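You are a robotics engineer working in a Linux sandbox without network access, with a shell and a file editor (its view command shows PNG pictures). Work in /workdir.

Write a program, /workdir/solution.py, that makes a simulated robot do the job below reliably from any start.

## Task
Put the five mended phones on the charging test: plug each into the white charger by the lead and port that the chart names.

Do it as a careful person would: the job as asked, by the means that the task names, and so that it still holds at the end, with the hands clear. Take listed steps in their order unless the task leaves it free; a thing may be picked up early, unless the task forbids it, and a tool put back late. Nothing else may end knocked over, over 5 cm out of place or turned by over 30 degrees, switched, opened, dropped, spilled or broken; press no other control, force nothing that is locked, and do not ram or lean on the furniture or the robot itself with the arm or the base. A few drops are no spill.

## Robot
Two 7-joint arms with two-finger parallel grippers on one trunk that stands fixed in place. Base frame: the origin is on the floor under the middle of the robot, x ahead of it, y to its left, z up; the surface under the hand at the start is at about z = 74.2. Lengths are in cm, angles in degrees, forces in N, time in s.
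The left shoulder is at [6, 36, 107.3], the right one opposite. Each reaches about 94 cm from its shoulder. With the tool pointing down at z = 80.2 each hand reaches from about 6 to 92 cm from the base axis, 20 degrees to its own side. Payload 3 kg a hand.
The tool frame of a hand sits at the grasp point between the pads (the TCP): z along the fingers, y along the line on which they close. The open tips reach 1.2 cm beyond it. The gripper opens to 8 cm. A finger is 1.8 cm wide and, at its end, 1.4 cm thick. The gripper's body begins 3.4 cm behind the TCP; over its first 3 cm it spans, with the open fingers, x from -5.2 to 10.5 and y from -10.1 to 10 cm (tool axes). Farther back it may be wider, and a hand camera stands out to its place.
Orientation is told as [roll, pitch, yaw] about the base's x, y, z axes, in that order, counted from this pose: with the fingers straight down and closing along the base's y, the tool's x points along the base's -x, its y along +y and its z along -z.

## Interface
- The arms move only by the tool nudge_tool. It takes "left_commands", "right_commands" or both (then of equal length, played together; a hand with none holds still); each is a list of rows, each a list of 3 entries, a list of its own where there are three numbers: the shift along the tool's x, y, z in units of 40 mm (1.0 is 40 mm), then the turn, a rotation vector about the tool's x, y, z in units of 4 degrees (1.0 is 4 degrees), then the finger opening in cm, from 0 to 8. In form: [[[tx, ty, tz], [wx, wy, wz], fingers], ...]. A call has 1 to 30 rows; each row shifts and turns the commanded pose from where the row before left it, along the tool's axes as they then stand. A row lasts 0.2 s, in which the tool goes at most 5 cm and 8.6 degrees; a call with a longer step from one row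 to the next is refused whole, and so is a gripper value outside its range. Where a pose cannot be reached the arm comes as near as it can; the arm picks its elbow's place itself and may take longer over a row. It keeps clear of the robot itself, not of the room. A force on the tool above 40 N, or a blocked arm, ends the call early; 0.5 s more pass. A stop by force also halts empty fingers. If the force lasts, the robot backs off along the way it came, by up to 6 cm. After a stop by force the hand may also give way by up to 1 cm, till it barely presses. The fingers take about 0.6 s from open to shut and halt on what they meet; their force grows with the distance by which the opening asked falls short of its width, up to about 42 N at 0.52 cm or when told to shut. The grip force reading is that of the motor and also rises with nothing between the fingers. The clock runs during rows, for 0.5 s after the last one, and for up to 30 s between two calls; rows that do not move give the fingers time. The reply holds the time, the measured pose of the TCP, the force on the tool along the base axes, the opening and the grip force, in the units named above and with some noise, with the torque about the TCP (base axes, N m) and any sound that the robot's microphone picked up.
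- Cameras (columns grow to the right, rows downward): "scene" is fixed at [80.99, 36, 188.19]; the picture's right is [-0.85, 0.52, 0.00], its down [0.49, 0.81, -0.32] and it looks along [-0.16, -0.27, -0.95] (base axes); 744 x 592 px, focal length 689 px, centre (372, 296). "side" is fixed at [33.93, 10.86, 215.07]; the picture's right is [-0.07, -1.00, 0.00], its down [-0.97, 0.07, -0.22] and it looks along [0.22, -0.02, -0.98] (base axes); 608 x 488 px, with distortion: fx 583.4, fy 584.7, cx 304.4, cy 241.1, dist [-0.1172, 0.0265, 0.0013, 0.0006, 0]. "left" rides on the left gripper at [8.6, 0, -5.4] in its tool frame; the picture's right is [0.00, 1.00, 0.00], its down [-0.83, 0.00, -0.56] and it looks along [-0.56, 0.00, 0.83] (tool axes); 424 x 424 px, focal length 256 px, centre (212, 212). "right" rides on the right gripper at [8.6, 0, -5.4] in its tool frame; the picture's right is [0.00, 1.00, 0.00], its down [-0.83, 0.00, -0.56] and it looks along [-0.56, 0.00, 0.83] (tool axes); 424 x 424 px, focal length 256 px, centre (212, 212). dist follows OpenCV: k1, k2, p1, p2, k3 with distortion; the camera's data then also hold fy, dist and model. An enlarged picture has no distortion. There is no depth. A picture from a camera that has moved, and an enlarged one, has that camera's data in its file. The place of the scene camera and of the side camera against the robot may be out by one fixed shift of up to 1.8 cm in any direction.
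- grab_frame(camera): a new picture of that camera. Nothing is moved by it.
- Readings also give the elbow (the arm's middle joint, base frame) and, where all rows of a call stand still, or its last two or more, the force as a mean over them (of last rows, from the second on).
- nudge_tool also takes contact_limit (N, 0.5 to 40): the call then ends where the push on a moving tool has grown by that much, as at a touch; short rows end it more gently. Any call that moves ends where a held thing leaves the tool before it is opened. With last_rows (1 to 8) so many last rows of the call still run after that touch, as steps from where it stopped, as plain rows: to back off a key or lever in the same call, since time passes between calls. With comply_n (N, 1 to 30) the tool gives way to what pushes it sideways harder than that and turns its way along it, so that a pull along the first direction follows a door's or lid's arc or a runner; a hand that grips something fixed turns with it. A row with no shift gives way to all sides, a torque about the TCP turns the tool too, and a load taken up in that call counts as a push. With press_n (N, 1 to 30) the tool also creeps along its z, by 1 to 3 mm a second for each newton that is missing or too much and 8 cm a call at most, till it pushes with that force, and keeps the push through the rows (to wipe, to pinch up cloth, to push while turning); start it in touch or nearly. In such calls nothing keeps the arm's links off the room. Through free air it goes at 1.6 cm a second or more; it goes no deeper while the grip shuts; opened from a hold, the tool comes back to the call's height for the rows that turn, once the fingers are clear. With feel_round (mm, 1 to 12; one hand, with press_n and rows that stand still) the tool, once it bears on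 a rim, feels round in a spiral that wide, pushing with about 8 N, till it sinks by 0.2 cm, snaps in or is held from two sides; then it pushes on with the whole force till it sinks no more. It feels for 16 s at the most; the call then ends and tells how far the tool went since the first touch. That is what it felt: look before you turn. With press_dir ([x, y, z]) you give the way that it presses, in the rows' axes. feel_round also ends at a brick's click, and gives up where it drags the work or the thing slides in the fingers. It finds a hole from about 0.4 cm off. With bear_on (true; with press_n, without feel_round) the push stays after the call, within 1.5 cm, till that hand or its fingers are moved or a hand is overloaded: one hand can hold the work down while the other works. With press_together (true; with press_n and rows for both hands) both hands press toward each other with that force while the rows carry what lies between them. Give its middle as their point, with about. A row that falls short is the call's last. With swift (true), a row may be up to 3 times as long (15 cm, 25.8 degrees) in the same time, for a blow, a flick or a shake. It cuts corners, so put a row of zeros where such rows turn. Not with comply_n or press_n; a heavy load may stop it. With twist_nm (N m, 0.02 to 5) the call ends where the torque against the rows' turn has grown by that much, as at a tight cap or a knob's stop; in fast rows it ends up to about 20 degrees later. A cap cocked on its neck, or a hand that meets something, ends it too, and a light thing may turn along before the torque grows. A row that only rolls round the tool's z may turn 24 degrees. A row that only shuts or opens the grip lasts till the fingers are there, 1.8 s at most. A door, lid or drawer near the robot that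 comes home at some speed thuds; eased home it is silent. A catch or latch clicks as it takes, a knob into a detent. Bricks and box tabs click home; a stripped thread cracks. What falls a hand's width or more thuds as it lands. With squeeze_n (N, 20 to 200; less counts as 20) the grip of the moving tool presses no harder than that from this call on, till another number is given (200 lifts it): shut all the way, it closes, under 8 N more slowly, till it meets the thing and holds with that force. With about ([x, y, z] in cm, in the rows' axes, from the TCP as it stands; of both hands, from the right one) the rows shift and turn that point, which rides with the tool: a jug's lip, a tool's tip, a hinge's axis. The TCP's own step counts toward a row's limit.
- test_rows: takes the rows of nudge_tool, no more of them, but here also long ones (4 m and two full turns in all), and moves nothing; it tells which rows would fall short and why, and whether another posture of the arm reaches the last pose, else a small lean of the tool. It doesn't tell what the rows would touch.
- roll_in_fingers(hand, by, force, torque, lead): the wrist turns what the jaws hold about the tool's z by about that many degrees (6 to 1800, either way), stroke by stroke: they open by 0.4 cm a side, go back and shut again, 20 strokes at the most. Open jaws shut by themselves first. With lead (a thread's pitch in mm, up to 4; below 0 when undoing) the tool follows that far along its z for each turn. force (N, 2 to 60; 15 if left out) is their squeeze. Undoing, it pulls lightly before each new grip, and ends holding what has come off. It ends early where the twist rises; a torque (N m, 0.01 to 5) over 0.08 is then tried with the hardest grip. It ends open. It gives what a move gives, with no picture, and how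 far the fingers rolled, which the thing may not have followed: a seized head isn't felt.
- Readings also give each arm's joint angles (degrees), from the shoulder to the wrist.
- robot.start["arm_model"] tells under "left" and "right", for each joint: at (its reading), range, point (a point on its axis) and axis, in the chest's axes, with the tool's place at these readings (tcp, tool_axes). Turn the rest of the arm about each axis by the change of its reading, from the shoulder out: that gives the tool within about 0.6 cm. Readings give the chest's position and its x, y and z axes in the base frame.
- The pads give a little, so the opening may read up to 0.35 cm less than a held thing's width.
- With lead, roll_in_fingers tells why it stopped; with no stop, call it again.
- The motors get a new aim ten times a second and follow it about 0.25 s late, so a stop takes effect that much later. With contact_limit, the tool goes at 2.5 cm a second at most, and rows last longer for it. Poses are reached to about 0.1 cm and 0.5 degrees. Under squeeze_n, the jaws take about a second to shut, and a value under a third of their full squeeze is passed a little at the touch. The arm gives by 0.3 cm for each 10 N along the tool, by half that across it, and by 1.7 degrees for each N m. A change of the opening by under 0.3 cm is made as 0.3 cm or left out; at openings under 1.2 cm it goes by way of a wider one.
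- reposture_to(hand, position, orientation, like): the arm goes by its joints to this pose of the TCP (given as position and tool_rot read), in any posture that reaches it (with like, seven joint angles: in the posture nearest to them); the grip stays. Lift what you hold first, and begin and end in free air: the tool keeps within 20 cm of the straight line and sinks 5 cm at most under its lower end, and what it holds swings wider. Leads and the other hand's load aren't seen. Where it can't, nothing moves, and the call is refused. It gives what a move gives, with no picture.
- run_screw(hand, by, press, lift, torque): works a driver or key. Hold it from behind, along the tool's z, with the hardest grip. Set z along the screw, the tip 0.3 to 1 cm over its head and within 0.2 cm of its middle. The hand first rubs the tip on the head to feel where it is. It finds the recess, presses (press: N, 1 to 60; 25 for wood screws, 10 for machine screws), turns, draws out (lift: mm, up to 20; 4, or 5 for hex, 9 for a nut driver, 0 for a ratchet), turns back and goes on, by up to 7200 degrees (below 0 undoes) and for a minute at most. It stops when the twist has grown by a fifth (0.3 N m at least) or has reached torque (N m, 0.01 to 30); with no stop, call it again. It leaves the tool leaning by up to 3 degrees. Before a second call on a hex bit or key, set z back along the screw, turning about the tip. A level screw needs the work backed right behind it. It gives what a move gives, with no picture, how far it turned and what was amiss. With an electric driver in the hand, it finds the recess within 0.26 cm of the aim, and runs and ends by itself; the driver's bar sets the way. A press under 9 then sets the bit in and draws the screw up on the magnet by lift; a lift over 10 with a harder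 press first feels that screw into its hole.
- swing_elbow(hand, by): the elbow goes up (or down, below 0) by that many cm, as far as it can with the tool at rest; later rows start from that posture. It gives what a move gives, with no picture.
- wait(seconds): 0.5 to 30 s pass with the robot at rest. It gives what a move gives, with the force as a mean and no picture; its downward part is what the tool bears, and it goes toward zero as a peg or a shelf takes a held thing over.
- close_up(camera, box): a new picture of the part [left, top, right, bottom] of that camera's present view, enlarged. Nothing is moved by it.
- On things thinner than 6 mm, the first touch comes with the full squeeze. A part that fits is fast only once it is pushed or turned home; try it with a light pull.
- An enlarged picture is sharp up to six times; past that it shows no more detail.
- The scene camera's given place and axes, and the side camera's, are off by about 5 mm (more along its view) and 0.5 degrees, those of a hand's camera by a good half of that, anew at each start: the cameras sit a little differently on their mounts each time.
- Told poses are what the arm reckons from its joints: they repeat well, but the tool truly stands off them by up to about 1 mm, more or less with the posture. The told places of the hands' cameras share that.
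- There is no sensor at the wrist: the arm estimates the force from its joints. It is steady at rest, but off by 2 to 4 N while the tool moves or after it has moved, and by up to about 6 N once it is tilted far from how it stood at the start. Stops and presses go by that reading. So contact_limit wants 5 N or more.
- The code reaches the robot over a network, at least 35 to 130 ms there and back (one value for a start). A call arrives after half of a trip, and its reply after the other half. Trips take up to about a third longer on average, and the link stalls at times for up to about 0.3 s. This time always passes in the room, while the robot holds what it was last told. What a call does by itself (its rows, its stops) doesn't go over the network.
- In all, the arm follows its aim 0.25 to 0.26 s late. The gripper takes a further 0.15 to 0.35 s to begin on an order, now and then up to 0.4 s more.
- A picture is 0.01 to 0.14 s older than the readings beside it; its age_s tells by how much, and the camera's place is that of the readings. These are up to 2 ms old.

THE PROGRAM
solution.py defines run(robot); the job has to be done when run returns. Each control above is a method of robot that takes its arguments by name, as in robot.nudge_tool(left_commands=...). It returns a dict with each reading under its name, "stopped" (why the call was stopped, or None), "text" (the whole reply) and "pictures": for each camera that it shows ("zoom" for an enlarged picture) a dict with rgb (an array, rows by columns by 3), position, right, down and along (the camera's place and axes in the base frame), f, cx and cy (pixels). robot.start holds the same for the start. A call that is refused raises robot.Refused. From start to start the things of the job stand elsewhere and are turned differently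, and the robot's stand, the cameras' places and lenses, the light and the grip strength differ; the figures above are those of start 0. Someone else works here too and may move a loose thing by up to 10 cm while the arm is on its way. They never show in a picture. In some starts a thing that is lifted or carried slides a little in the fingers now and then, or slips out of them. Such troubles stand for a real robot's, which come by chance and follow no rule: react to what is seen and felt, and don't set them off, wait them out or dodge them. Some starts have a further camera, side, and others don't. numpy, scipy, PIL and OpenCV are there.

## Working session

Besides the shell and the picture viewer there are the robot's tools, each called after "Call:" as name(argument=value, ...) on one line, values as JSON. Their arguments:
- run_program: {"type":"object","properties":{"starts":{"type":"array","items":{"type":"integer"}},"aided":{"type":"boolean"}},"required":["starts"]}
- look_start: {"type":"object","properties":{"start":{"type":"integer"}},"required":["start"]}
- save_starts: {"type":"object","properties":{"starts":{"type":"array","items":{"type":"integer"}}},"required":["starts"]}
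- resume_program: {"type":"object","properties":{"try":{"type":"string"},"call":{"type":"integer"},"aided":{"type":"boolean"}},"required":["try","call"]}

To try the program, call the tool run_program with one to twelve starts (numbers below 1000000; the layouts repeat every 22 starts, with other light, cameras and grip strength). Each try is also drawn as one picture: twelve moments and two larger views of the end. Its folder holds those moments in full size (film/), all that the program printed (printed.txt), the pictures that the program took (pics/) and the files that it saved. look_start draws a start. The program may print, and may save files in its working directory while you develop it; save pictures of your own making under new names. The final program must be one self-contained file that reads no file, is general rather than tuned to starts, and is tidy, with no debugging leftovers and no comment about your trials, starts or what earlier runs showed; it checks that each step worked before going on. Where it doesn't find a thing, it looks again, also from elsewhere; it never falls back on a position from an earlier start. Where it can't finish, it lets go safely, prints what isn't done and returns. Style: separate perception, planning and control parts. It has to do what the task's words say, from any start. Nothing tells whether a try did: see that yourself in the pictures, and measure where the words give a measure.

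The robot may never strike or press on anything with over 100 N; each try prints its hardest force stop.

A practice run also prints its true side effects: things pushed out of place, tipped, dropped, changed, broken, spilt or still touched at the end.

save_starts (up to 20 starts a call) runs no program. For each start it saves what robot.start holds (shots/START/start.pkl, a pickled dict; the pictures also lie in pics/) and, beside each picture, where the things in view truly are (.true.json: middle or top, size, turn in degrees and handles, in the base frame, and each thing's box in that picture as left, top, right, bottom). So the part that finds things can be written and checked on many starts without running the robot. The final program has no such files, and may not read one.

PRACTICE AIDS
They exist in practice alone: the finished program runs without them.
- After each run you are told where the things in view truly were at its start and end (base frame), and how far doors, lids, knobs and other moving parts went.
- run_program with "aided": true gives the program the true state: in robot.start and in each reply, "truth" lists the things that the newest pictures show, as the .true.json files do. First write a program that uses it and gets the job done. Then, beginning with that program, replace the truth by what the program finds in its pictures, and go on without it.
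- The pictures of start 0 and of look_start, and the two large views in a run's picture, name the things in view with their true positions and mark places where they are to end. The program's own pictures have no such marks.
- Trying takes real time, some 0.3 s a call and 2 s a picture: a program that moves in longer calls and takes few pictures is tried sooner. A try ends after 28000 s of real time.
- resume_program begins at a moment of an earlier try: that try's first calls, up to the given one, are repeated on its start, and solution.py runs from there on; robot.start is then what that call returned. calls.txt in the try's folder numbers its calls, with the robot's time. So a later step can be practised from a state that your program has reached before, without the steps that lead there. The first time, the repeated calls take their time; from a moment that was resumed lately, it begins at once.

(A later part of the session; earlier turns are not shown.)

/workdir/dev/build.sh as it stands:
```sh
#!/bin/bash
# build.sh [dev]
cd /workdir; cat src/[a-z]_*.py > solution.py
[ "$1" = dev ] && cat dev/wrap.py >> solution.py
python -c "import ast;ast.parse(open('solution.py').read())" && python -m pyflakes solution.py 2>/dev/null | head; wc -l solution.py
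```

```bash
cd /workdir; cat src/g_control.py; cat dev/wrap.py
```

```text
# =========================================================================== control

REST = {"left": Pose(np.array([35.0, 31.0, 102.0]), 10.0, 0.0),
        "right": Pose(np.array([35.0, -33.0, 102.0]), 10.0, 0.0)}
TRAVEL_Z = PHONE_TOP + 5.0


class Arms:
    """Moves the hands; one works while the other rests."""

    def __init__(self, robot):
        self.robot, self.state = robot, robot.start
        self.reach = Reach(robot.start)
        self.fingers = {hand: 8.0 for hand in HANDS}
        self.hand = HANDS[0]

    def reading(self, name, hand=None):
        return self.state[f"{hand or self.hand}_{name}"]

    def pose(self, hand=None):
        _, pitch, yaw = self.reading("tool_rot", hand)
        return Pose(np.array(self.reading("position", hand), float), pitch, yaw)

    def still(self, count, hand=None):
        return [[[0, 0, 0], [0, 0, 0], self.fingers[hand or self.hand]]] * count

    def rows(self, hand, targets, stride):
        last = self.pose(hand)
        position, axes = last.position, tool_axes(last.pitch, last.yaw, self.reading("tool_rot", hand)[0])
        rows = []
        for target in targets:
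            start, end = (np.array([*pose.position, pose.pitch, self.reach.yaw(hand, pose)]) for pose in (last, target))
            count = max(np.linalg.norm((end - start)[:3]) / stride, np.linalg.norm((end - start)[3:]) / 7.5, 1)
            for point in np.linspace(start, end, int(np.ceil(count)) + 1)[1:]:
                new_axes = tool_axes(*point[3:])
                turn = Rotation.from_matrix(axes.T @ new_axes).as_rotvec(degrees=True)
                rows.append([((point[:3] - position) @ axes / 4).tolist(), (turn / 4).tolist(), self.fingers[hand]])
                position, axes = point[:3], new_axes
            last = target
        return rows

    def play(self, rows, **options):
        """Play rows on the working hand; gives why they were stopped, or None."""
        for first in range(0, len(rows), 30):
            self.state = self.robot.nudge_tool(**{f"{self.hand}_commands": rows[first:first + 30]}, **options)
            if self.state["stopped"]:
                return self.state["stopped"]
        return None

    def go(self, *targets, stride=4.0, **options):
        stopped = self.play(self.rows(self.hand, targets, stride) + self.still(1), **options)
        if stopped:
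            raise Trouble(f"a move was stopped: {stopped}")
        pose, target = self.pose(), targets[-1]
        if np.linalg.norm(pose.position - target.position) > 0.7 or abs(wrap(pose.yaw - target.yaw)) > 4:
            raise Trouble("the hand fell short of a pose")

    def settle(self, target):
        for _ in range(2):
            if np.linalg.norm(self.pose().position - target.position) > 0.05:
                self.go(target)

    def travel(self, target):
        """Go to a pose in free air, above everything on the table."""
        here = self.pose()
        rise = [here.at(TRAVEL_Z)] if here.position[2] < TRAVEL_Z - 0.5 else []
        drop = [target.at(TRAVEL_Z)] if target.position[2] < TRAVEL_Z - 0.5 else []
        self.go(*rise, *drop, target)

    def rest_both(self):
        rows = {hand: self.rows(hand, [REST[hand]], 4.0) for hand in HANDS}
        count = max(len(part) for part in rows.values()) + 2
        rows = {hand: part + self.still(count - len(part), hand) for hand, part in rows.items()}
        for first in range(0, count, 30):
            self.state = self.robot.nudge_tool(**{f"{hand}_commands": rows[hand][first:first + 30] for hand in HANDS})

    def rest(self):
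        if np.linalg.norm(self.pose().position - REST[self.hand].position) > 1:
            self.travel(REST[self.hand])

    def use(self, hand):
        if hand != self.hand:
            self.rest()
            self.hand = hand

    def grip(self, opening):
        """Open or shut the fingers at rest; gives the opening that they come to."""
        self.fingers[self.hand] = opening
        self.play(self.still(4))
        return self.reading("opening")

    def touch_down(self, pose):
        """Sink onto the table under a pose; gives how far above the mat the tips touched."""
        level = MAT_Z + touch_height(pose.pitch)
        for _ in range(3):
            before = self.pose().position[2]
            rows = self.rows(self.hand, [pose.at(level - MAT_THICKNESS - 0.5)], 0.11)
            if not self.play(rows, contact_limit=7):
                break
            if self.pose().position[2] < level + 0.12 or self.pose().position[2] > before - 0.08:
                break
        return self.pose().position[2] - level

    def press(self, heading, force, **options):
        """Push level along a heading; gives how far the tool went on after it first touched."""
        way = lift(heading_vector(heading), 0)
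        self.play(self.still(5), press_n=force, press_dir=(way @ self.pose().axes).tolist(), **options)
        went = re.search(r"since the first touch: \[([^\]]*)\]", self.state["text"])
        return np.array(went.group(1).split(","), float) @ way if went else 0.0


class Eyes:
    """Takes pictures with the working hand's camera, corrected for its mount and its colour cast."""

    def __init__(self, arms):
        self.arms, self.robot = arms, arms.robot
        self.lenses = {hand: View.of(arms.robot.start["pictures"][hand]) for hand in HANDS}
        self.places = {hand: CAMERA_PLACE for hand in HANDS}
        self.whites = {hand: np.ones(3) for hand in HANDS}

    def take(self, box=None):
        hand = self.arms.hand
        if box is None:
            view = View.of(self.robot.grab_frame(camera=hand)["pictures"][hand])
        else:
            view = View.of(self.robot.close_up(camera=hand, box=[int(edge) for edge in box])["pictures"]["zoom"])
        shift = (self.places[hand] - CAMERA_PLACE) @ CAMERA_AXES.T @ view.axes
        return replace(view, rgb=(view.rgb / self.whites[hand]).astype(np.float32), position=view.position + shift)

    def calibrate(self, opening):
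        hand, size = self.arms.hand, len(self.lenses[self.arms.hand].rgb)
        self.whites[hand] = self.whites[hand] * white_of(self.take().rgb)
        self.places[hand] = find_camera_place(self.take(np.array([1, 2, 3, 4]) * size / 4), opening)

    def detailed(self, parts):
        """The whole view, put together from parts by parts enlarged pictures."""
        whole = self.take()
        side = -(-len(whole.rgb) // parts)
        starts = np.round(np.linspace(0, len(whole.rgb) - side, parts))
        return View.joined(whole, [self.take([x, y, x + side, y + side]) for y, x in grid(starts, starts)])

    def close(self, point, radius):
        """An enlarged picture of what lies within a radius of a point."""
        pose, lens = self.arms.pose(), self.lenses[self.arms.hand]
        local = (point - pose.position) @ pose.axes
        middle = in_tool_frame(lens, self.places[self.arms.hand]).pixels(local)
        half = int(np.clip(radius * lens.focal / np.linalg.norm(local - CAMERA_PLACE), 36, 200))
        x, y = np.clip(middle, half, len(lens.rgb) - half).astype(int)
        return self.take([x - half, y - half, x + half, y + half])


def first_that_works(attempt, options):
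    """The result of the first option that gives no trouble."""
    trouble = Trouble("there is no way to try")
    for option in options:
        try:
            return attempt(option)
        except Trouble as error:
            trouble = error
    raise trouble


class Job:
    """The whole job, step by step."""

    ROUNDS = 60
    PUSH = 22.0
    FIRM_PUSH = 27.0

    def __init__(self, robot):
        self.arms = Arms(robot)
        self.eyes = Eyes(self.arms)
        self.reach = self.arms.reach
        self.planner = Planner(self.reach)
        self.station, self.leads = None, []
        self.carrying = False

    # Looking round

    def look_from(self, pose, parts, fingers):
        self.arms.use(self.reach.best_hand(pose, self.arms.hand))
        self.arms.fingers[self.arms.hand] = fingers
        self.arms.travel(pose)
        return self.eyes.detailed(parts)

    def over_station(self, out, aside, height, pitch):
        return Pose(lift(self.station.place(out, aside), MAT_Z + height), pitch, self.station.heading)

    def calibrate(self):
        def attempt(option):
            opening, pitch = option
            self.arms.go(replace(REST[self.arms.hand], pitch=pitch))
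            self.eyes.calibrate(self.arms.grip(opening))

        self.arms.rest_both()
        for hand in HANDS[::-1]:
            self.arms.use(hand)
            first_that_works(attempt, [(3.6, 10.0), (2.4, 25.0), (3.0, -10.0)])

    def find_phones(self):
        places = [(52, 6, 112), (45, 0, 112), (58, 12, 110), (50, -10, 114), (50, 22, 114), (38, 6, 116)]
        poses = [Pose(np.array(place, float), -5.0, 0.0) for place in places]
        return first_that_works(lambda pose: find_station(self.look_from(pose, 2, 8.0)), poses)

    def read_orders(self):
        def numbers(place):
            return find_charger_numbers(self.look_from(self.over_station(*place), 2, 8.0), self.station)

        def chart(place):
            rows = read_chart(self.look_from(self.over_station(*place), 2, 8.0))
            return match_chart(rows, self.station, glyphs, sockets)

        self.station = self.find_phones()
        glyphs, sockets = first_that_works(numbers, [(12, 0, 22, 0), (15, 4, 26, 0), (10, -4, 20, -5)])
        self.leads = first_that_works(chart, [(15, 0, 30, -35), (13, 6, 30, -38), (13, -6, 30, -38), (20, 0, 34, -32)])

    def next_step(self, kind):
        """Look the table over, from elsewhere too if no good step shows, and choose a step."""
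        steps = []
        for out, aside in ((19.5, 0), (21, 17), (21, -17), (33, 0)):
            view = self.look_from(self.over_station(out, aside, 37, 22), 3, 0.0)
            scene = Scene(view, self.station, self.leads)
            step = self.planner.choose(scene, self.station, self.leads, kind, self.arms.hand)
            steps += [step] if step else []
            if step and (step.cost < self.planner.EASY or (step.lead, kind) in scene.plugs and step.cost < 30):
                break
        if not steps:
            raise Trouble(f"no {kind.name} plug that is left can be found and reached")
        return min(steps, key=lambda step: step.cost)

    # Taking and laying down

    def aim(self, step):
        """Look closely at what is to be grasped, and give the pose that grasps it."""
        hovers = [replace(step.grasp.moved(2, up=10), pitch=0.0), step.grasp.moved(up=10)]
        self.arms.travel(next((pose for pose in hovers if self.reach.margin(step.hand, pose) > 1), hovers[-1]))
        tinted = Tinted(self.eyes.close(lift(step.xy, MAT_Z + 0.4), 4.5), step.lead.colour)
        if step.by_cord:
            xy, heading, score = fit_cord(tinted, step.xy, step.heading)
            grasp = cord_grasp(xy, step.grasp.pitch, step.grasp.yaw + heading - step.heading)
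        else:
            plug = fit_plug(tinted, step.kind, step.xy, MAT_Z, 0.8, step.heading, 12)
            grasp, score = lying_grasp(plug), plug.score
        if score < 0.4:
            raise Trouble("the lead is not where it was seen")
        return grasp

    def take(self, step):
        arms = self.arms
        arms.use(step.hand)
        arms.fingers[step.hand] = CORD_OPENING if step.by_cord else step.kind.width + 0.8
        grasp = self.aim(step)
        arms.go(grasp.at(TRAVEL_Z - 1), grasp.moved(up=3))
        arms.go(grasp.moved(up=0.9), stride=0.7, contact_limit=10)
        if arms.touch_down(grasp) > 0.22:
            raise Trouble("something lies under the fingers")
        arms.go(arms.pose().moved(up=0.02 if step.by_cord else 0.08))
        arms.grip(0.0)
        self.check_hold(step)
        self.carrying = True

    def check_hold(self, step):
        width = CORD_THICKNESS if step.by_cord else step.kind.width
        if not width - 0.3 < self.arms.reading("opening") < width + 0.07:
            raise Trouble(f"the fingers hold {self.arms.reading('opening')} cm, not {width} cm")

    def lay_down(self, goal):
        """Bring what is held down at a pose, drawing it back so that it lies straight."""
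        arms = self.arms
        arms.go(goal.moved(up=1.0), stride=0.8, contact_limit=12)
        arms.touch_down(goal)
        self.release(0.8)

    def release(self, room):
        self.carrying = False
        self.arms.grip(max(self.arms.reading("opening") + room, CORD_OPENING))
        self.arms.go(self.arms.pose().moved(up=3), stride=1.0)

    def clear_of_station(self, z):
        """Poses that lift what is held, and take it straight out from the rack if it is near."""
        here = self.arms.pose()
        out, aside = self.station.local(here.position)
        return here.moved(up=1.5), replace(here, position=lift(self.station.place(max(out, 14), aside), z))

    def shift(self, step):
        back = lift(heading_vector(self.station.heading), 0) * min(step.by_cord, 3)
        above = replace(step.goal, position=step.goal.position + back).moved(up=4.5)
        self.arms.go(*self.clear_of_station(above.position[2]), above, stride=1.5)
        self.check_hold(step)
        self.lay_down(step.goal)

    # Plugging in

    def measure(self, step, port):
        """See the port and the held plug; gives the port and the pose that seats the plug."""
        arms, kind, heading = self.arms, step.kind, self.station.heading
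        stage = seated_grasp(kind, port, heading).moved(-kind.metal - 4.5)
        inward = -1 if self.station.local(port)[1] > 0 else 1
        sides = [stage.moved(0, 6.5 * inward, 3), stage.moved(2, 3.5 * inward, 7), stage.moved(-1, -6 * inward, 4)]

        def attempt(side):
            arms.go(side, stride=1.5)
            beside = self.eyes.close(port, 3.0)
            arms.go(stage.moved(up=2), stage, stride=1.5)
            self.check_hold(step)
            found, score = fit_port([self.eyes.close(port, 2.2), beside], kind, port, heading)
            if score < 0.4:
                raise Trouble("the port does not show")
            return found

        port = first_that_works(attempt, sides)
        pose, (ahead, up) = arms.pose(), hold_of(kind)
        usual = pose.moved(ahead, up=up).position
        tinted = Tinted(self.eyes.close(usual, 1.9), step.lead.colour)
        middle, nose_up, score = fit_held_plug(tinted, kind, usual, pose.yaw)
        if score < 0.1 or abs(nose_up) > 16:
            raise Trouble("the plug sits badly in the fingers")
        level = Pose(port, pose.pitch + nose_up, heading).moved(-kind.length / 2)
        return port, replace(level, position=level.position - level.axes @ pose.axes.T @ (middle - pose.position))

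    def plug_in(self, step):
        arms, kind, heading = self.arms, step.kind, self.station.heading
        port = step.lead.port(kind, self.station)
        arms.go(*self.clear_of_station(MAT_Z + (5.5 if kind is LARGE else 7.5)), stride=1.5)
        for search in (4, 6, 6):
            port, seated = self.measure(step, port)
            before = seated.moved(-kind.metal - 0.55)
            arms.go(arms.pose().moved(up=1.5), before.moved(-0.4, up=1.5), before.moved(-0.4), before, stride=1.0)
            arms.settle(before)
            went = arms.press(heading, self.PUSH, feel_round=search)
            self.check_hold(step)
            if went > 0.45 * kind.metal or "snap" in arms.state["text"]:
                arms.press(heading, self.FIRM_PUSH)
                short = (seated.position - arms.pose().position)[:2] @ heading_vector(heading)
                step.lead.plugged[kind] = port - lift(heading_vector(heading), 0) * min(short + 0.4, 0)
                self.release(0.72)
                return
            arms.go(before.moved(-0.5), before.moved(-3, up=2), stride=0.7)
        raise Trouble("the plug does not go in")

    def push_home(self, lead, plug):
        """Grasp a plug that stands out of its port and push it the rest of the way."""
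        arms, kind = self.arms, plug.kind
        grasp = plug_grasp(kind, lift(plug.xy, lead.plugged[kind][2]), self.station.heading)
        arms.use(self.reach.best_hand(grasp, arms.hand))
        arms.fingers[arms.hand] = kind.width + 0.65
        arms.travel(grasp.moved(up=3))
        arms.go(grasp, stride=0.4, contact_limit=8)
        if abs(arms.grip(0.0) - kind.width) < 0.3:
            arms.press(self.station.heading, self.FIRM_PUSH)
        self.release(0.72)

    def inspect(self, lead, kind):
        """The plug at a port and how far it stands out, seen from the side; or None."""
        port, heading = lead.plugged[kind], self.station.heading
        middle = port - lift(heading_vector(heading), 0) * kind.length / 2
        hand = self.reach.best_hand(seated_grasp(kind, port, heading), self.arms.hand)
        side = -1 if hand == "left" else 1
        self.arms.use(hand)
        self.arms.fingers[hand] = 4.0
        for turn, pitch, ahead in ((90, -5, 2), (60, -15, 2), (30, -15, 1), (0, -15, 0), (0, -15, -3)):
            pose = Pose(middle, pitch, heading + side * turn).moved(ahead, up=11)
            if self.reach.margin(hand, pose) > 1:
                self.arms.travel(pose)
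                seen = find_gap(self.eyes.close(middle, 5.0), self.station, lead, kind)
                if seen:
                    return seen
        return None

    def check_plugs(self, kind):
        """Look at each plug of a kind in its port; gives whether all were found fully home."""
        sound = True
        for lead in sorted(self.leads, key=lambda lead: -self.station.local(lead.plugged[kind])[1]):
            seen = self.inspect(lead, kind)
            if seen is None:
                del lead.plugged[kind]
            elif seen[1] > 0.27:
                self.push_home(lead, seen[0])
            sound &= seen is not None and seen[1] <= 0.27
        return sound

    # The order of the work

    def carry_out(self, step):
        try:
            self.take(step)
            if step.goal:
                self.shift(step)
            else:
                self.plug_in(step)
        except Trouble:
            self.planner.note(step, worked=False)
            raise
        self.planner.note(step, worked=True)

    def let_go(self):
        """Lay down whatever is still held, before the station, and lift the hand."""
        arms = self.arms
        try:
            if self.carrying and arms.reading("opening") > 0.05:
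                out, aside = self.station.local(arms.pose().position)
                goal = Pose(lift(self.station.place(max(out, 17), aside), MAT_Z + 1.5), GRASP_PITCH, arms.pose().yaw)
                arms.go(goal.at(arms.pose().position[2] + 1.5), stride=1.0)
                self.lay_down(goal)
        except Trouble as trouble:
            print(f"While laying the lead down: {trouble}")
        if self.carrying or arms.pose().position[2] < PHONE_TOP + 2:
            self.carrying = False
            arms.grip(max(arms.reading("opening") + 0.7, CORD_OPENING))
            arms.play(arms.rows(arms.hand, [arms.pose().at(TRAVEL_Z)], 1.0))

    def loose_ends(self):
        return [(lead, kind) for kind in KINDS for lead in self.leads if kind not in lead.plugged]

    def work(self):
        """Gives whether all ten plugs were seen to be home at the end."""
        self.calibrate()
        self.read_orders()
        charger_checked = False
        for _ in range(self.ROUNDS):
            loose = self.loose_ends()
            try:
                if loose and loose[0][1] is SMALL and not charger_checked:
                    charger_checked = True
                    self.check_plugs(LARGE)
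                elif loose:
                    self.carry_out(self.next_step(loose[0][1]))
                elif self.check_plugs(SMALL) and self.check_plugs(LARGE):
                    return True
            except Trouble as trouble:
                print(f"Trying again: {trouble}")
                self.let_go()
        return False


def run(robot):
    job = Job(robot)
    try:
        done = job.work()
    except (Trouble, robot.Refused) as trouble:
        print(f"Stopped: {trouble}")
        done = False
        job.let_go()
    try:
        job.arms.rest()
    except Trouble as trouble:
        print(f"The hand did not get to its rest: {trouble}")
    if done:
        print("All five phones are plugged in as the chart says.")
    for lead, kind in job.loose_ends():
        print(f"Not done: the {kind.name} plug of the lead for phone {lead.phone + 1} from the left.")
    if not done and not job.loose_ends():
        print("Not done: the plugs were not all seen to be home.")


# ---- dev wrapper
import pickle as _pk, time as _tm, traceback as _tb
_LOG=open('log.txt','w'); _N=[0]; _T={}; _JOB=[None]; _CALL=[0]
_NAMES={'green':131,'red':1,'yellow':49,'blue':-137}
def _nm(c):
    c=chroma(c)
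    return 'white' if abs(c)<.2 else min(_NAMES,key=lambda n:abs(wrap(np.degrees(np.angle(c))-_NAMES[n])))
def _log(*a):
    j=_JOB[0]; _LOG.write(f"[{_CALL[0]} {j.arms.state['t'] if j else 0:.0f}s] "+' '.join(str(np.round(x,2).tolist()) if isinstance(x,(np.ndarray,np.floating,float)) else str(x) for x in a)+'\n'); _LOG.flush()
def _pack(v):
    k=max(float(v.rgb.max()),1e-3)
    return dict(png=cv2.imencode('.png',np.round(np.clip(v.rgb/k,0,1)*255).astype(np.uint8),[cv2.IMWRITE_PNG_COMPRESSION,1])[1],k=k,position=v.position,axes=v.axes,focal=v.focal,centre=v.centre)
def _dump(tag,views,**k):
    _N[0]+=1; j=_JOB[0]
    st=j.station and dict(origin=j.station.origin,heading=j.station.heading,phones=[(p.front,p.colour) for p in j.station.phones])
    _pk.dump(dict(k,views=[_pack(v) for v in views],truth=dict(_T),station=st,hand=j.arms.hand,state={a:b for a,b in j.arms.state.items() if a not in('pictures','truth')},call=_CALL[0],
        leads=[(l.colour,l.phone,l.socket,{q.name:p for q,p in l.plugged.items()}) for l in j.leads]),open(f'd{_N[0]:03d}_{tag}.pkl','wb'))
    return f'd{_N[0]:03d}'
def _true(name,kind):
    for n,t in _T.items():
        if name in n and 'plug' in n and ('large' in n)==(kind is LARGE) and t['_call']>=_CALL[0]-1:
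            return np.array(t['centre'])-lift(kind.metal/2*heading_vector(t['yaw']+90),0),t['yaw']+90,t['tilt']
class _Robot:
    def __init__(s,r): s.r=r; s.start=r.start; s.Refused=r.Refused
    def __getattr__(s,n):
        f=getattr(s.r,n)
        def g(**k):
            r=f(**k); _CALL[0]+=1
            for t in r.get('truth') or []: _T[t['name']]=dict(t,_call=_CALL[0])
            if n=='nudge_tool':
                h=_JOB[0].arms.hand
                ex=[l[:230] for l in r['text'].split('\n') if not l.startswith(('left_','right_','t:','chest')) and 'joints allow' not in l and l.strip()]
                o={a:b for a,b in k.items() if 'commands' not in a and a!='press_dir'}
                if ex or 'press_n' in o: _log('   .',h[0],o,r[h+'_position'],r[h+'_tool_rot'],'F',r[h+'_force'],r[h+'_opening'],ex)
            return r
        return g
_T0=Tinted.__init__
def _ti(s,view,colour): _T0(s,view,colour); s.name=_nm(colour); s.colour=colour
Tinted.__init__=_ti
_S0=Scene.__init__
def _sc(s,view,station,leads):
    t=_tm.process_time(); _S0(s,view,station,leads)
    o=[]
    for l in leads:
        for k in KINDS:
            if k in l.plugged: continue
            p=s.plugs.get((l,k)); tr=[t for n,t in _T.items() if _nm(l.colour) in n and 'plug' in n and ('large' in n)==(k is LARGE) and t['_call']>=_CALL[0]-10]
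            e=''
            if p and tr:
                d=np.linalg.norm(p.ahead(k.metal/2)-tr[0]['centre'][:2]); a=abs(wrap(p.heading-tr[0]['yaw']-90))
                if d>.7 or a>10: e=f' !ERR {d:.1f} {a:.0f}'
            if not p and tr: e=f" !true {station.local(tr[0]['centre']).round(1)} z{tr[0]['centre'][2]} t{tr[0]['tilt']}"
            o.append(f"{_nm(l.colour)[0]}{k.name[0].upper()}"+(f"({station.local(p.xy)[0]:.0f},{station.local(p.xy)[1]:.0f},{p.heading:.0f}|{p.score:.2f})" if p else '(-)')+e)
    _log('SCENE',_dump('scene',[view]),' '.join(o),f'cpu{_tm.process_time()-t:.1f}')
Scene.__init__=_sc
_C0=Job.carry_out
def _co(s,step):
    _log('STEP',_nm(step.lead.colour),step.kind.name,step.hand,'cost',float(step.cost),'cord',step.by_cord,'at',s.station.local(step.xy),'pitch/yaw',step.grasp.pitch,round(wrap(step.grasp.yaw)),'goal',step.goal and (s.station.local(step.goal.position).round(1).tolist(),round(wrap(step.goal.yaw))))
    try: _C0(s,step)
    except Trouble as e: _log('TROUBLE',e); raise
Job.carry_out=_co
_A0=Job.aim
def _aim(s,step):
    c0=s.eyes.close; V=[]
    s.eyes.close=lambda *a:(V.append(c0(*a)),V[-1])[1]
    try: g=_A0(s,step)
    finally:
        del s.eyes.close
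        if V: d=_dump('aim',V,colour=step.lead.colour,kind=step.kind.name,xy=step.xy,heading=step.heading,by_cord=step.by_cord)
    t=_true(_nm(step.lead.colour),step.kind)
    if t and not step.by_cord:
        q=plug_grasp(step.kind,t[0],t[1]); _log('  aim',d,'err',((g.position-q.position)@tool_axes(0,t[1]+180))[:2],round(wrap(g.yaw-t[1])),'z',t[0][2],'tilt',t[2])
    else: _log('  aim',d)
    return g
Job.aim=_aim
_D0=Arms.touch_down
def _td(s,pose):
    r=_D0(s,pose); _log('  touch',float(r)); return r
Arms.touch_down=_td
_G0=Arms.grip
def _gr(s,o):
    r=_G0(s,o)
    if o==0: _log('  grip',r,s.reading('grip_force'))
    return r
Arms.grip=_gr
_P0=fit_port
def fit_port(views,kind,near,heading):
    r=_P0(views,kind,near,heading); _log('  port',_dump('port',views,kind=kind.name,near=near,heading=heading),r[0],'moved',r[0]-near,'score',r[1]); return r
_H0=fit_held_plug
def fit_held_plug(ti,kind,near,heading):
    r=_H0(ti,kind,near,heading); t=_true(ti.name,kind)
    _log('  held',_dump('held',[ti.view],colour=ti.colour,kind=kind.name,near=near,heading=heading),r[0]-near,'up',r[1],'score',r[2],*(('true',t[0]-near,'yaw',wrap(t[1]),'tilt',t[2]) if t else ())); return r
_F0=find_gap
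def find_gap(view,station,lead,kind):
    r=_F0(view,station,lead,kind); t=_true(_nm(lead.colour),kind)
    _log('  gap',_dump('gap',[view],colour=lead.colour,kind=kind.name),_nm(lead.colour),kind.name,r and (round(float(r[1]),2),round(r[0].score,2)),*(('true',t[0]+[kind.length/2,0,0],'port',lead.plugged[kind]) if t else ())); return r
_J0=Job.__init__
def _ji(s,robot): _J0(s,robot); _JOB[0]=s
Job.__init__=_ji
_R0=Job.read_orders
def _ro(s):
    _R0(s); _log('ORDERS',s.station.origin,s.station.heading,s.station.local([p.front for p in s.station.phones])[:,0],[(_nm(l.colour),int(l.phone),s.station.local(l.socket).round(1).tolist()) for l in s.leads],'cam',[((s.eyes.places[h]-CAMERA_PLACE)@CAMERA_AXES.T).round(2).tolist() for h in HANDS])
Job.read_orders=_ro
_run0=run
def run(robot):
    t=_tm.time()
    try: _run0(_Robot(robot))
    except Exception:
        _log('CRASH',_tb.format_exc()); print(_tb.format_exc()[-700:])
    _log('END real',round(_tm.time()-t),'cpu',round(_tm.process_time()))
```

```bash
cd /workdir; cat dev/lib.py; dev/build.sh dev
```

```text
import glob,pickle,sys,time
exec(''.join(open(f).read() for f in sorted(glob.glob('/workdir/src/[a-z]_*.py'))))
def load(path):
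    d=pickle.load(open(path,'rb'))
    whole=View.of(d['full']); tiles=[View.of(t) for t in d['tiles']]
    v=View.joined(whole,tiles) if len(tiles)>1 else tiles[0]
    d['whole']=whole; d['T']={t['name']:t for t in d['truth'] or []}
    return v,d
S17=[23,25,27,30,34,39,41,42]
def bgr(rgb,flip=True):
    a=np.clip(rgb*255,0,255).astype(np.uint8)
    if a.ndim==2: a=np.dstack([a]*3)
    a=a[...,::-1]
    return np.ascontiguousarray(a[::-1,::-1] if flip else a)
def sheet(ims,cols,w,path='/workdir/v/t.png'):
    ims=[cv2.resize(i,(w,int(w*i.shape[0]/i.shape[1])),interpolation=cv2.INTER_AREA) for i in ims]
    h=max(i.shape[0] for i in ims); ims=[np.pad(i,((0,h-i.shape[0]),(0,0),(0,0))) for i in ims]
    ims+=[ims[0]*0]*(-len(ims)%cols)
    cv2.imwrite(path,np.vstack([np.hstack(ims[i:i+cols]) for i in range(0,len(ims),cols)]))
1613 solution.py
```

Call:
run_program(starts=[0,25,27,34], aided=true)

```text
start 0: the program ran to its end; ended at 28 s after 46 calls; force stops 0; side effects: none; picture: runs/018_start0/film.png
truly, at the start (base frame, cm): green lead middle [62.8, 32.6, 74.4]; large green plug middle [57.3, 23.7, 74.6], turned 160.0 degrees; oval green plug middle [61.4, 22.2, 74.5], turned 160.0 degrees; red lead middle [52.2, 26.8, 74.3]; large red plug middle [47.1, 17.6, 74.4], turned 164.0 degrees; small red plug middle [51.4, 16.4, 74.3], turned 163.0 degrees; yellow lead middle [63.4, -1.0, 74.4]; large yellow plug middle [60.8, 9.1, 74.6], turned 2.0 degrees; oval yellow plug middle [65.2, 9.2, 74.5], turned 2.0 degrees; white lead middle [59.3, -20.2, 74.4]; large white plug middle [56.7, -10.0, 74.6], turned 1.0 degrees; small white plug middle [61.1, -10.0, 74.5], turned 1.0 degrees; blue lead middle [56.1, -15.0, 74.5]; large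 blue plug middle [55.2, -4.7, 74.6], turned -7.0 degrees; oval blue plug middle [59.6, -5.1, 74.5], turned -7.0 degrees; mended phone middle [82.5, -6.2, 80.0], turned -90.0 degrees
truly, at the end (base frame, cm): green lead middle [62.8, 32.6, 74.4]; large green plug middle [57.3, 23.7, 74.6], turned 160.0 degrees; oval green plug middle [61.4, 22.2, 74.5], turned 160.0 degrees; red lead middle [52.2, 26.8, 74.3]; large red plug middle [47.1, 17.6, 74.4], turned 164.0 degrees; small red plug middle [51.4, 16.4, 74.3], turned 163.0 degrees; yellow lead middle [63.4, -1.0, 74.4]; large yellow plug middle [60.8, 9.1, 74.6], turned 2.0 degrees; oval yellow plug middle [65.2, 9.2, 74.5], turned 2.0 degrees; white lead middle [59.3, -20.2, 74.4]; large white plug middle [56.7, -10.0, 74.6], turned 1.0 degrees; small white plug middle [61.1, -10.0, 74.5], turned 1.0 degrees; blue lead middle [56.1, -15.0, 74.5]; large blue plug middle [55.2, -4.7, 74.6], turned -7.0 degrees; oval blue plug middle [59.6, -5.1, 74.5], turned -7.0 degrees; main board middle [62.5, -34.3, 75.6], turned -90.0 degrees
Stopped: the chart does not match the phones and the charger
Not done: the plugs were not all seen to be home.

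start 25: the program ran to its end; ended at 495 s after 382 calls; force stops 0; side effects: none; picture: runs/018_start25/film.png
truly, at the start (base frame, cm): green lead middle [66.4, 29.1, 74.4]; large green plug middle [60.3, 20.6, 74.6], turned 157.0 degrees; oval green plug middle [64.3, 18.9, 74.5], turned 157.0 degrees; red lead middle [36.1, 12.8, 74.2]; large red plug middle [37.7, 2.5, 74.4], turned -159.0 degrees; small red plug middle [41.8, 4.1, 74.3], turned -159.0 degrees; yellow lead middle [51.6, 4.3, 74.4]; large yellow plug middle [52.8, 14.7, 74.6], turned -19.0 degrees; oval yellow plug middle [56.9, 13.3, 74.5], turned -19.0 degrees; white lead middle [37.4, -20.8, 74.2]; large white plug middle [42.0, -11.5, 74.4], turned -39.0 degrees; small white plug middle [45.4, -14.3, 74.5], turned -38.0 degrees; blue lead middle [57.8, -17.7, 74.4]; large blue plug middle [53.5, -8.1, 74.6], turned 12.0 degrees; oval blue plug middle [57.8, -7.2, 74.5], turned 12.0 degrees; mended phone middle [72.5, 14.2, 80.0], turned -90.0 degrees
truly, at the end (base frame, cm): green lead middle [48.6, 7.8, 74.8]; large green plug middle [59.8, 2.6, 76.4], turned -90.0 degrees; oval green plug middle [54.5, 19.5, 74.5], turned -39.0 degrees; red lead middle [50.1, -0.1, 74.9]; large red plug middle [59.7, -4.6, 76.4], turned -90.0 degrees; small red plug middle [40.3, -4.9, 74.4], turned 115.0 degrees; yellow lead middle [49.2, 5.8, 75.2]; large yellow plug middle [59.8, 6.2, 76.4], turned -90.0 degrees; oval yellow plug middle [53.8, 14.4, 74.6], turned -22.0 degrees; white lead middle [47.1, -8.9, 74.8]; large white plug middle [59.7, -8.2, 76.4], turned -90.0 degrees; small white plug middle [47.4, -21.3, 74.5], turned -164.0 degrees; blue lead middle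 [40.0, -23.5, 74.6]; large blue plug middle [48.6, -18.0, 74.6], turned 129.0 degrees; oval blue plug middle [49.3, -20.5, 75.3], turned 101.0 degrees; main board middle [52.5, -44.3, 75.6], turned -90.0 degrees
e hand fell short of a pose
Trying again: the hand fell short of a pose
Trying again: the hand fell short of a pose
Trying again: the hand fell short of a pose
Trying again: the hand fell short of a pose
Trying again: the hand fell short of a pose
Trying again: the hand fell short of a pose
Trying again: the hand fell short of a pose
Trying again: the hand fell short of a pose
Trying again: the hand fell short of a pose
Trying again: the hand fell short of a pose
Trying again: the hand fell short of a pose
Trying again: the hand fell short of a pose
Trying again: the hand fell short of a pose
Trying again: the hand fell short of a pose
Trying again: the hand fell short of a pose
Trying again: the hand fell short of a pose
Trying again: the hand fell short of a pose
Trying again: the hand fell short of a pose
Trying again: the hand fell short of a pose
Trying again: the hand fell short of a pose
Trying again: the hand fell short of a pose
Trying again: the hand fell short of a pose
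Trying again: the hand fell short of a pose
Trying again: the hand fell short of a pose
Trying again: the hand fell short of a pose
Trying again: the hand fell short of a pose
Trying again: the hand fell short of a pose
Trying again: the hand fell short of a pose
Trying again: the hand fell short of a pose
Trying again: the hand fell short of a pose
Trying again: the hand fell short of a pose
Trying again: the hand fell short of a pose
Trying again: the hand fell short of a pose
Trying again: the hand fell short of a pose
Trying again: the hand fell short of a pose
Trying again: the hand fell short of a pose
Trying again: the hand fell short of a pose
Trying again: the hand fell short of a pose
Trying again: the hand fell short of a pose
Trying again: the hand fell short of a pose
Trying again: the hand fell short of a pose
Trying again: the hand fell short of a pose
Trying again: the hand fell short of a pose
Trying again: the hand fell short of a pose
Trying again: the hand fell short of a pose
Trying again: the hand fell short of a pose
The hand did not get to its rest: the hand fell short of a pose
Not done: the large plug of the lead for phone 5 from the left.
Not done: the small plug of the lead for phone 1 from the left.
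Not done: the small plug of the lead for phone 2 from the left.
Not done: the small plug of the lead for phone 3 from the left.
Not done: the small plug of the lead for phone 4 from the left.
Not done: the small plug of the lead for phone 5 from the left.

start 27: the program ran to its end; ended at 2047 s after 2481 calls; force stops 0; side effects: ct yellow lead a on the floor; ct yellow lead b on the floor; picture: runs/018_start27/film.png
truly, at the start (base frame, cm): green lead middle [71.4, 36.0, 74.4]; large green plug middle [74.8, 26.1, 74.6], turned -148.0 degrees; oval green plug middle [78.7, 28.4, 74.5], turned -147.0 degrees; red lead middle [63.1, 37.3, 74.4]; large red plug middle [61.5, 26.6, 74.6], turned 175.0 degrees; small red plug middle [65.3, 27.6, 74.5], turned -177.0 degrees; yellow lead middle [62.4, 10.0, 74.4]; large yellow plug middle [66.0, 19.8, 74.6], turned -32.0 degrees; oval yellow plug middle [69.7, 17.4, 74.5], turned -32.0 degrees; white lead middle [65.4, -5.4, 74.4]; large white plug middle [63.8, 4.6, 74.6], turned 1.0 degrees; small white plug middle [68.0, 4.8, 74.5], turned 3.0 degrees; blue lead middle [71.6, -16.0, 74.4]; large blue plug middle [68.5, -6.0, 74.6], turned 5.0 degrees; oval blue plug middle [72.9, -5.7, 74.5], turned 5.0 degrees; main board middle [67.5, -34.3, 75.6], turned -90.0 degrees
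truly, at the end (base frame, cm): green lead middle [68.3, 21.0, 76.8]; large green plug middle [74.6, 12.7, 76.4], turned -97.0 degrees; oval green plug middle [80.4, 24.2, 80.0], turned -90.0 degrees; red lead middle [66.0, 11.1, 76.3]; large red plug middle [54.8, 11.0, 74.4], turned 99.0 degrees; small red plug middle [74.1, 16.6, 79.0], turned -86.0 degrees; yellow lead middle [25.8, 22.8, 0.6]; large yellow plug middle [29.2, 34.5, 0.4], turned -155.0 degrees; oval yellow plug middle [17.6, 29.4, 0.6], turned -170.0 degrees; white lead middle [65.2, 1.2, 75.1]; large white plug middle [74.8, 1.8, 76.4], turned 90.0 degrees; small white plug middle [68.2, -9.6, 74.5], turned 11.0 degrees; blue lead middle [68.7, -0.3, 76.4]; large blue plug middle [74.8, 9.0, 76.4], turned -90.0 degrees; oval blue plug middle [80.4, -6.2, 80.0], turned -90.0 degrees; main board middle [67.5, -34.3, 75.6], turned -90.0 degrees
Trying again: the plug sits badly in the fingers
Trying again: the hand fell short of a pose
Trying again: the hand fell short of a pose
Trying again: something lies under the fingers
Trying again: the hand fell short of a pose
Trying again: the hand fell short of a pose
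Trying again: the hand fell short of a pose
Trying again: the lead is not where it was seen
Trying again: the lead is not where it was seen
Trying again: something lies under the fingers
Trying again: the lead is not where it was seen
Trying again: the lead is not where it was seen
Trying again: the lead is not where it was seen
Trying again: something lies under the fingers
Trying again: the lead is not where it was seen
Trying again: the lead is not where it was seen
Trying again: the lead is not where it was seen
Trying again: something lies under the fingers
Trying again: something lies under the fingers
Trying again: the lead is not where it was seen
Trying again: the lead is not where it was seen
Trying again: the lead is not where it was seen
Trying again: something lies under the fingers
Trying again: something lies under the fingers
Trying again: the lead is not where it was seen
Trying again: the fingers hold 0.0 cm, not 0.35 cm
Trying again: something lies under the fingers
Trying again: the lead is not where it was seen
Trying again: something lies under the fingers
Trying again: the lead is not where it was seen
Trying again: something lies under the fingers
Trying again: the lead is not where it was seen
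Trying again: something lies under the fingers
Trying again: the lead is not where it was seen
Trying again: no small plug that is left can be found and reached
Trying again: something lies under the fingers
Trying again: the lead is not where it was seen
Trying again: something lies under the fingers
Trying again: the lead is not where it was seen
Trying again: something lies under the fingers
Trying again: the lead is not where it was seen
Trying again: something lies under the fingers
Trying again: the lead is not where it was seen
Trying again: the lead is not where it was seen
Trying again: the lead is not where it was seen
Trying again: the lead is not where it was seen
Not done: the small plug of the lead for phone 3 from the left.
Not done: the small plug of the lead for phone 4 from the left.

start 34: the program ran to its end; ended at 482 s after 356 calls; force stops 1, the hardest at 40 N; side effects: none; picture: runs/018_start34/film.png
truly, at the start (base frame, cm): green lead middle [68.6, 28.9, 74.4]; large green plug middle [67.8, 18.5, 74.6], turned -172.0 degrees; oval green plug middle [72.2, 19.1, 74.5], turned -172.0 degrees; red lead middle [43.3, 12.2, 74.2]; large red plug middle [41.6, 1.8, 74.4], turned -177.0 degrees; small red plug middle [46.0, 2.1, 74.3], turned -177.0 degrees; yellow lead middle [57.4, 2.9, 74.4]; large yellow plug middle [58.0, 13.4, 74.6], turned -16.0 degrees; oval yellow plug middle [62.3, 12.1, 74.5], turned -16.0 degrees; white lead middle [60.1, -30.3, 74.4]; large white plug middle [53.7, -22.0, 74.6], turned 26.0 degrees; small white plug middle [57.7, -20.2, 74.5], turned 26.0 degrees; blue lead middle [67.9, -27.9, 74.4]; large blue plug middle [64.2, -18.1, 74.6], turned 8.0 degrees; oval blue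 plug middle [68.6, -17.5, 74.5], turned 8.0 degrees; mended phone middle [77.5, 14.2, 80.0], turned -90.0 degrees
truly, at the end (base frame, cm): green lead middle [52.8, 6.4, 74.8]; large green plug middle [64.7, 2.6, 76.4], turned -90.0 degrees; oval green plug middle [58.8, 16.7, 74.5], turned -52.0 degrees; red lead middle [55.5, 0.3, 75.0]; large red plug middle [64.8, -4.6, 76.4], turned -90.0 degrees; small red plug middle [47.5, -5.9, 74.4], turned 126.0 degrees; yellow lead middle [57.7, 2.8, 74.4]; large yellow plug middle [58.0, 13.3, 74.6], turned -14.0 degrees; oval yellow plug middle [62.3, 12.1, 74.5], turned -16.0 degrees; white lead middle [53.5, -9.7, 74.8]; large white plug middle [64.7, -8.2, 76.4], turned -90.0 degrees; small white plug middle [62.1, -15.0, 74.5], turned -103.0 degrees; blue lead middle [44.7, -27.8, 74.4]; large blue plug middle [53.5, -26.1, 74.6], turned -97.0 degrees; oval blue plug middle [54.0, -22.5, 74.5], turned -58.0 degrees; main board middle [57.5, -44.3, 75.6], turned -90.0 degrees
 a pose
Trying again: the hand fell short of a pose
Trying again: the hand fell short of a pose
Trying again: the hand fell short of a pose
Trying again: the hand fell short of a pose
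Trying again: the hand fell short of a pose
Trying again: the hand fell short of a pose
Trying again: the hand fell short of a pose
Trying again: the hand fell short of a pose
Trying again: the hand fell short of a pose
Trying again: the hand fell short of a pose
Trying again: the hand fell short of a pose
Trying again: the hand fell short of a pose
Trying again: the hand fell short of a pose
Trying again: the hand fell short of a pose
Trying again: the hand fell short of a pose
Trying again: the hand fell short of a pose
Trying again: the hand fell short of a pose
Trying again: the hand fell short of a pose
Trying again: the hand fell short of a pose
Trying again: the hand fell short of a pose
Trying again: the hand fell short of a pose
Trying again: the hand fell short of a pose
Trying again: the hand fell short of a pose
Trying again: the hand fell short of a pose
Trying again: the hand fell short of a pose
Trying again: the hand fell short of a pose
Trying again: the hand fell short of a pose
Trying again: the hand fell short of a pose
Trying again: the hand fell short of a pose
Trying again: the hand fell short of a pose
Trying again: the hand fell short of a pose
Trying again: the hand fell short of a pose
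Trying again: the hand fell short of a pose
Trying again: the hand fell short of a pose
Trying again: the hand fell short of a pose
Trying again: the hand fell short of a pose
Trying again: the hand fell short of a pose
Trying again: the hand fell short of a pose
Trying again: the hand fell short of a pose
Trying again: the hand fell short of a pose
Trying again: the hand fell short of a pose
Trying again: the hand fell short of a pose
Trying again: the hand fell short of a pose
Trying again: the hand fell short of a pose
Trying again: the hand fell short of a pose
The hand did not get to its rest: the hand fell short of a pose
Not done: the large plug of the lead for phone 3 from the left.
Not done: the large plug of the lead for phone 5 from the left.
Not done: the small plug of the lead for phone 1 from the left.
Not done: the small plug of the lead for phone 2 from the left.
Not done: the small plug of the lead for phone 3 from the left.
Not done: the small plug of the lead for phone 4 from the left.
Not done: the small plug of the lead for phone 5 from the left.
```

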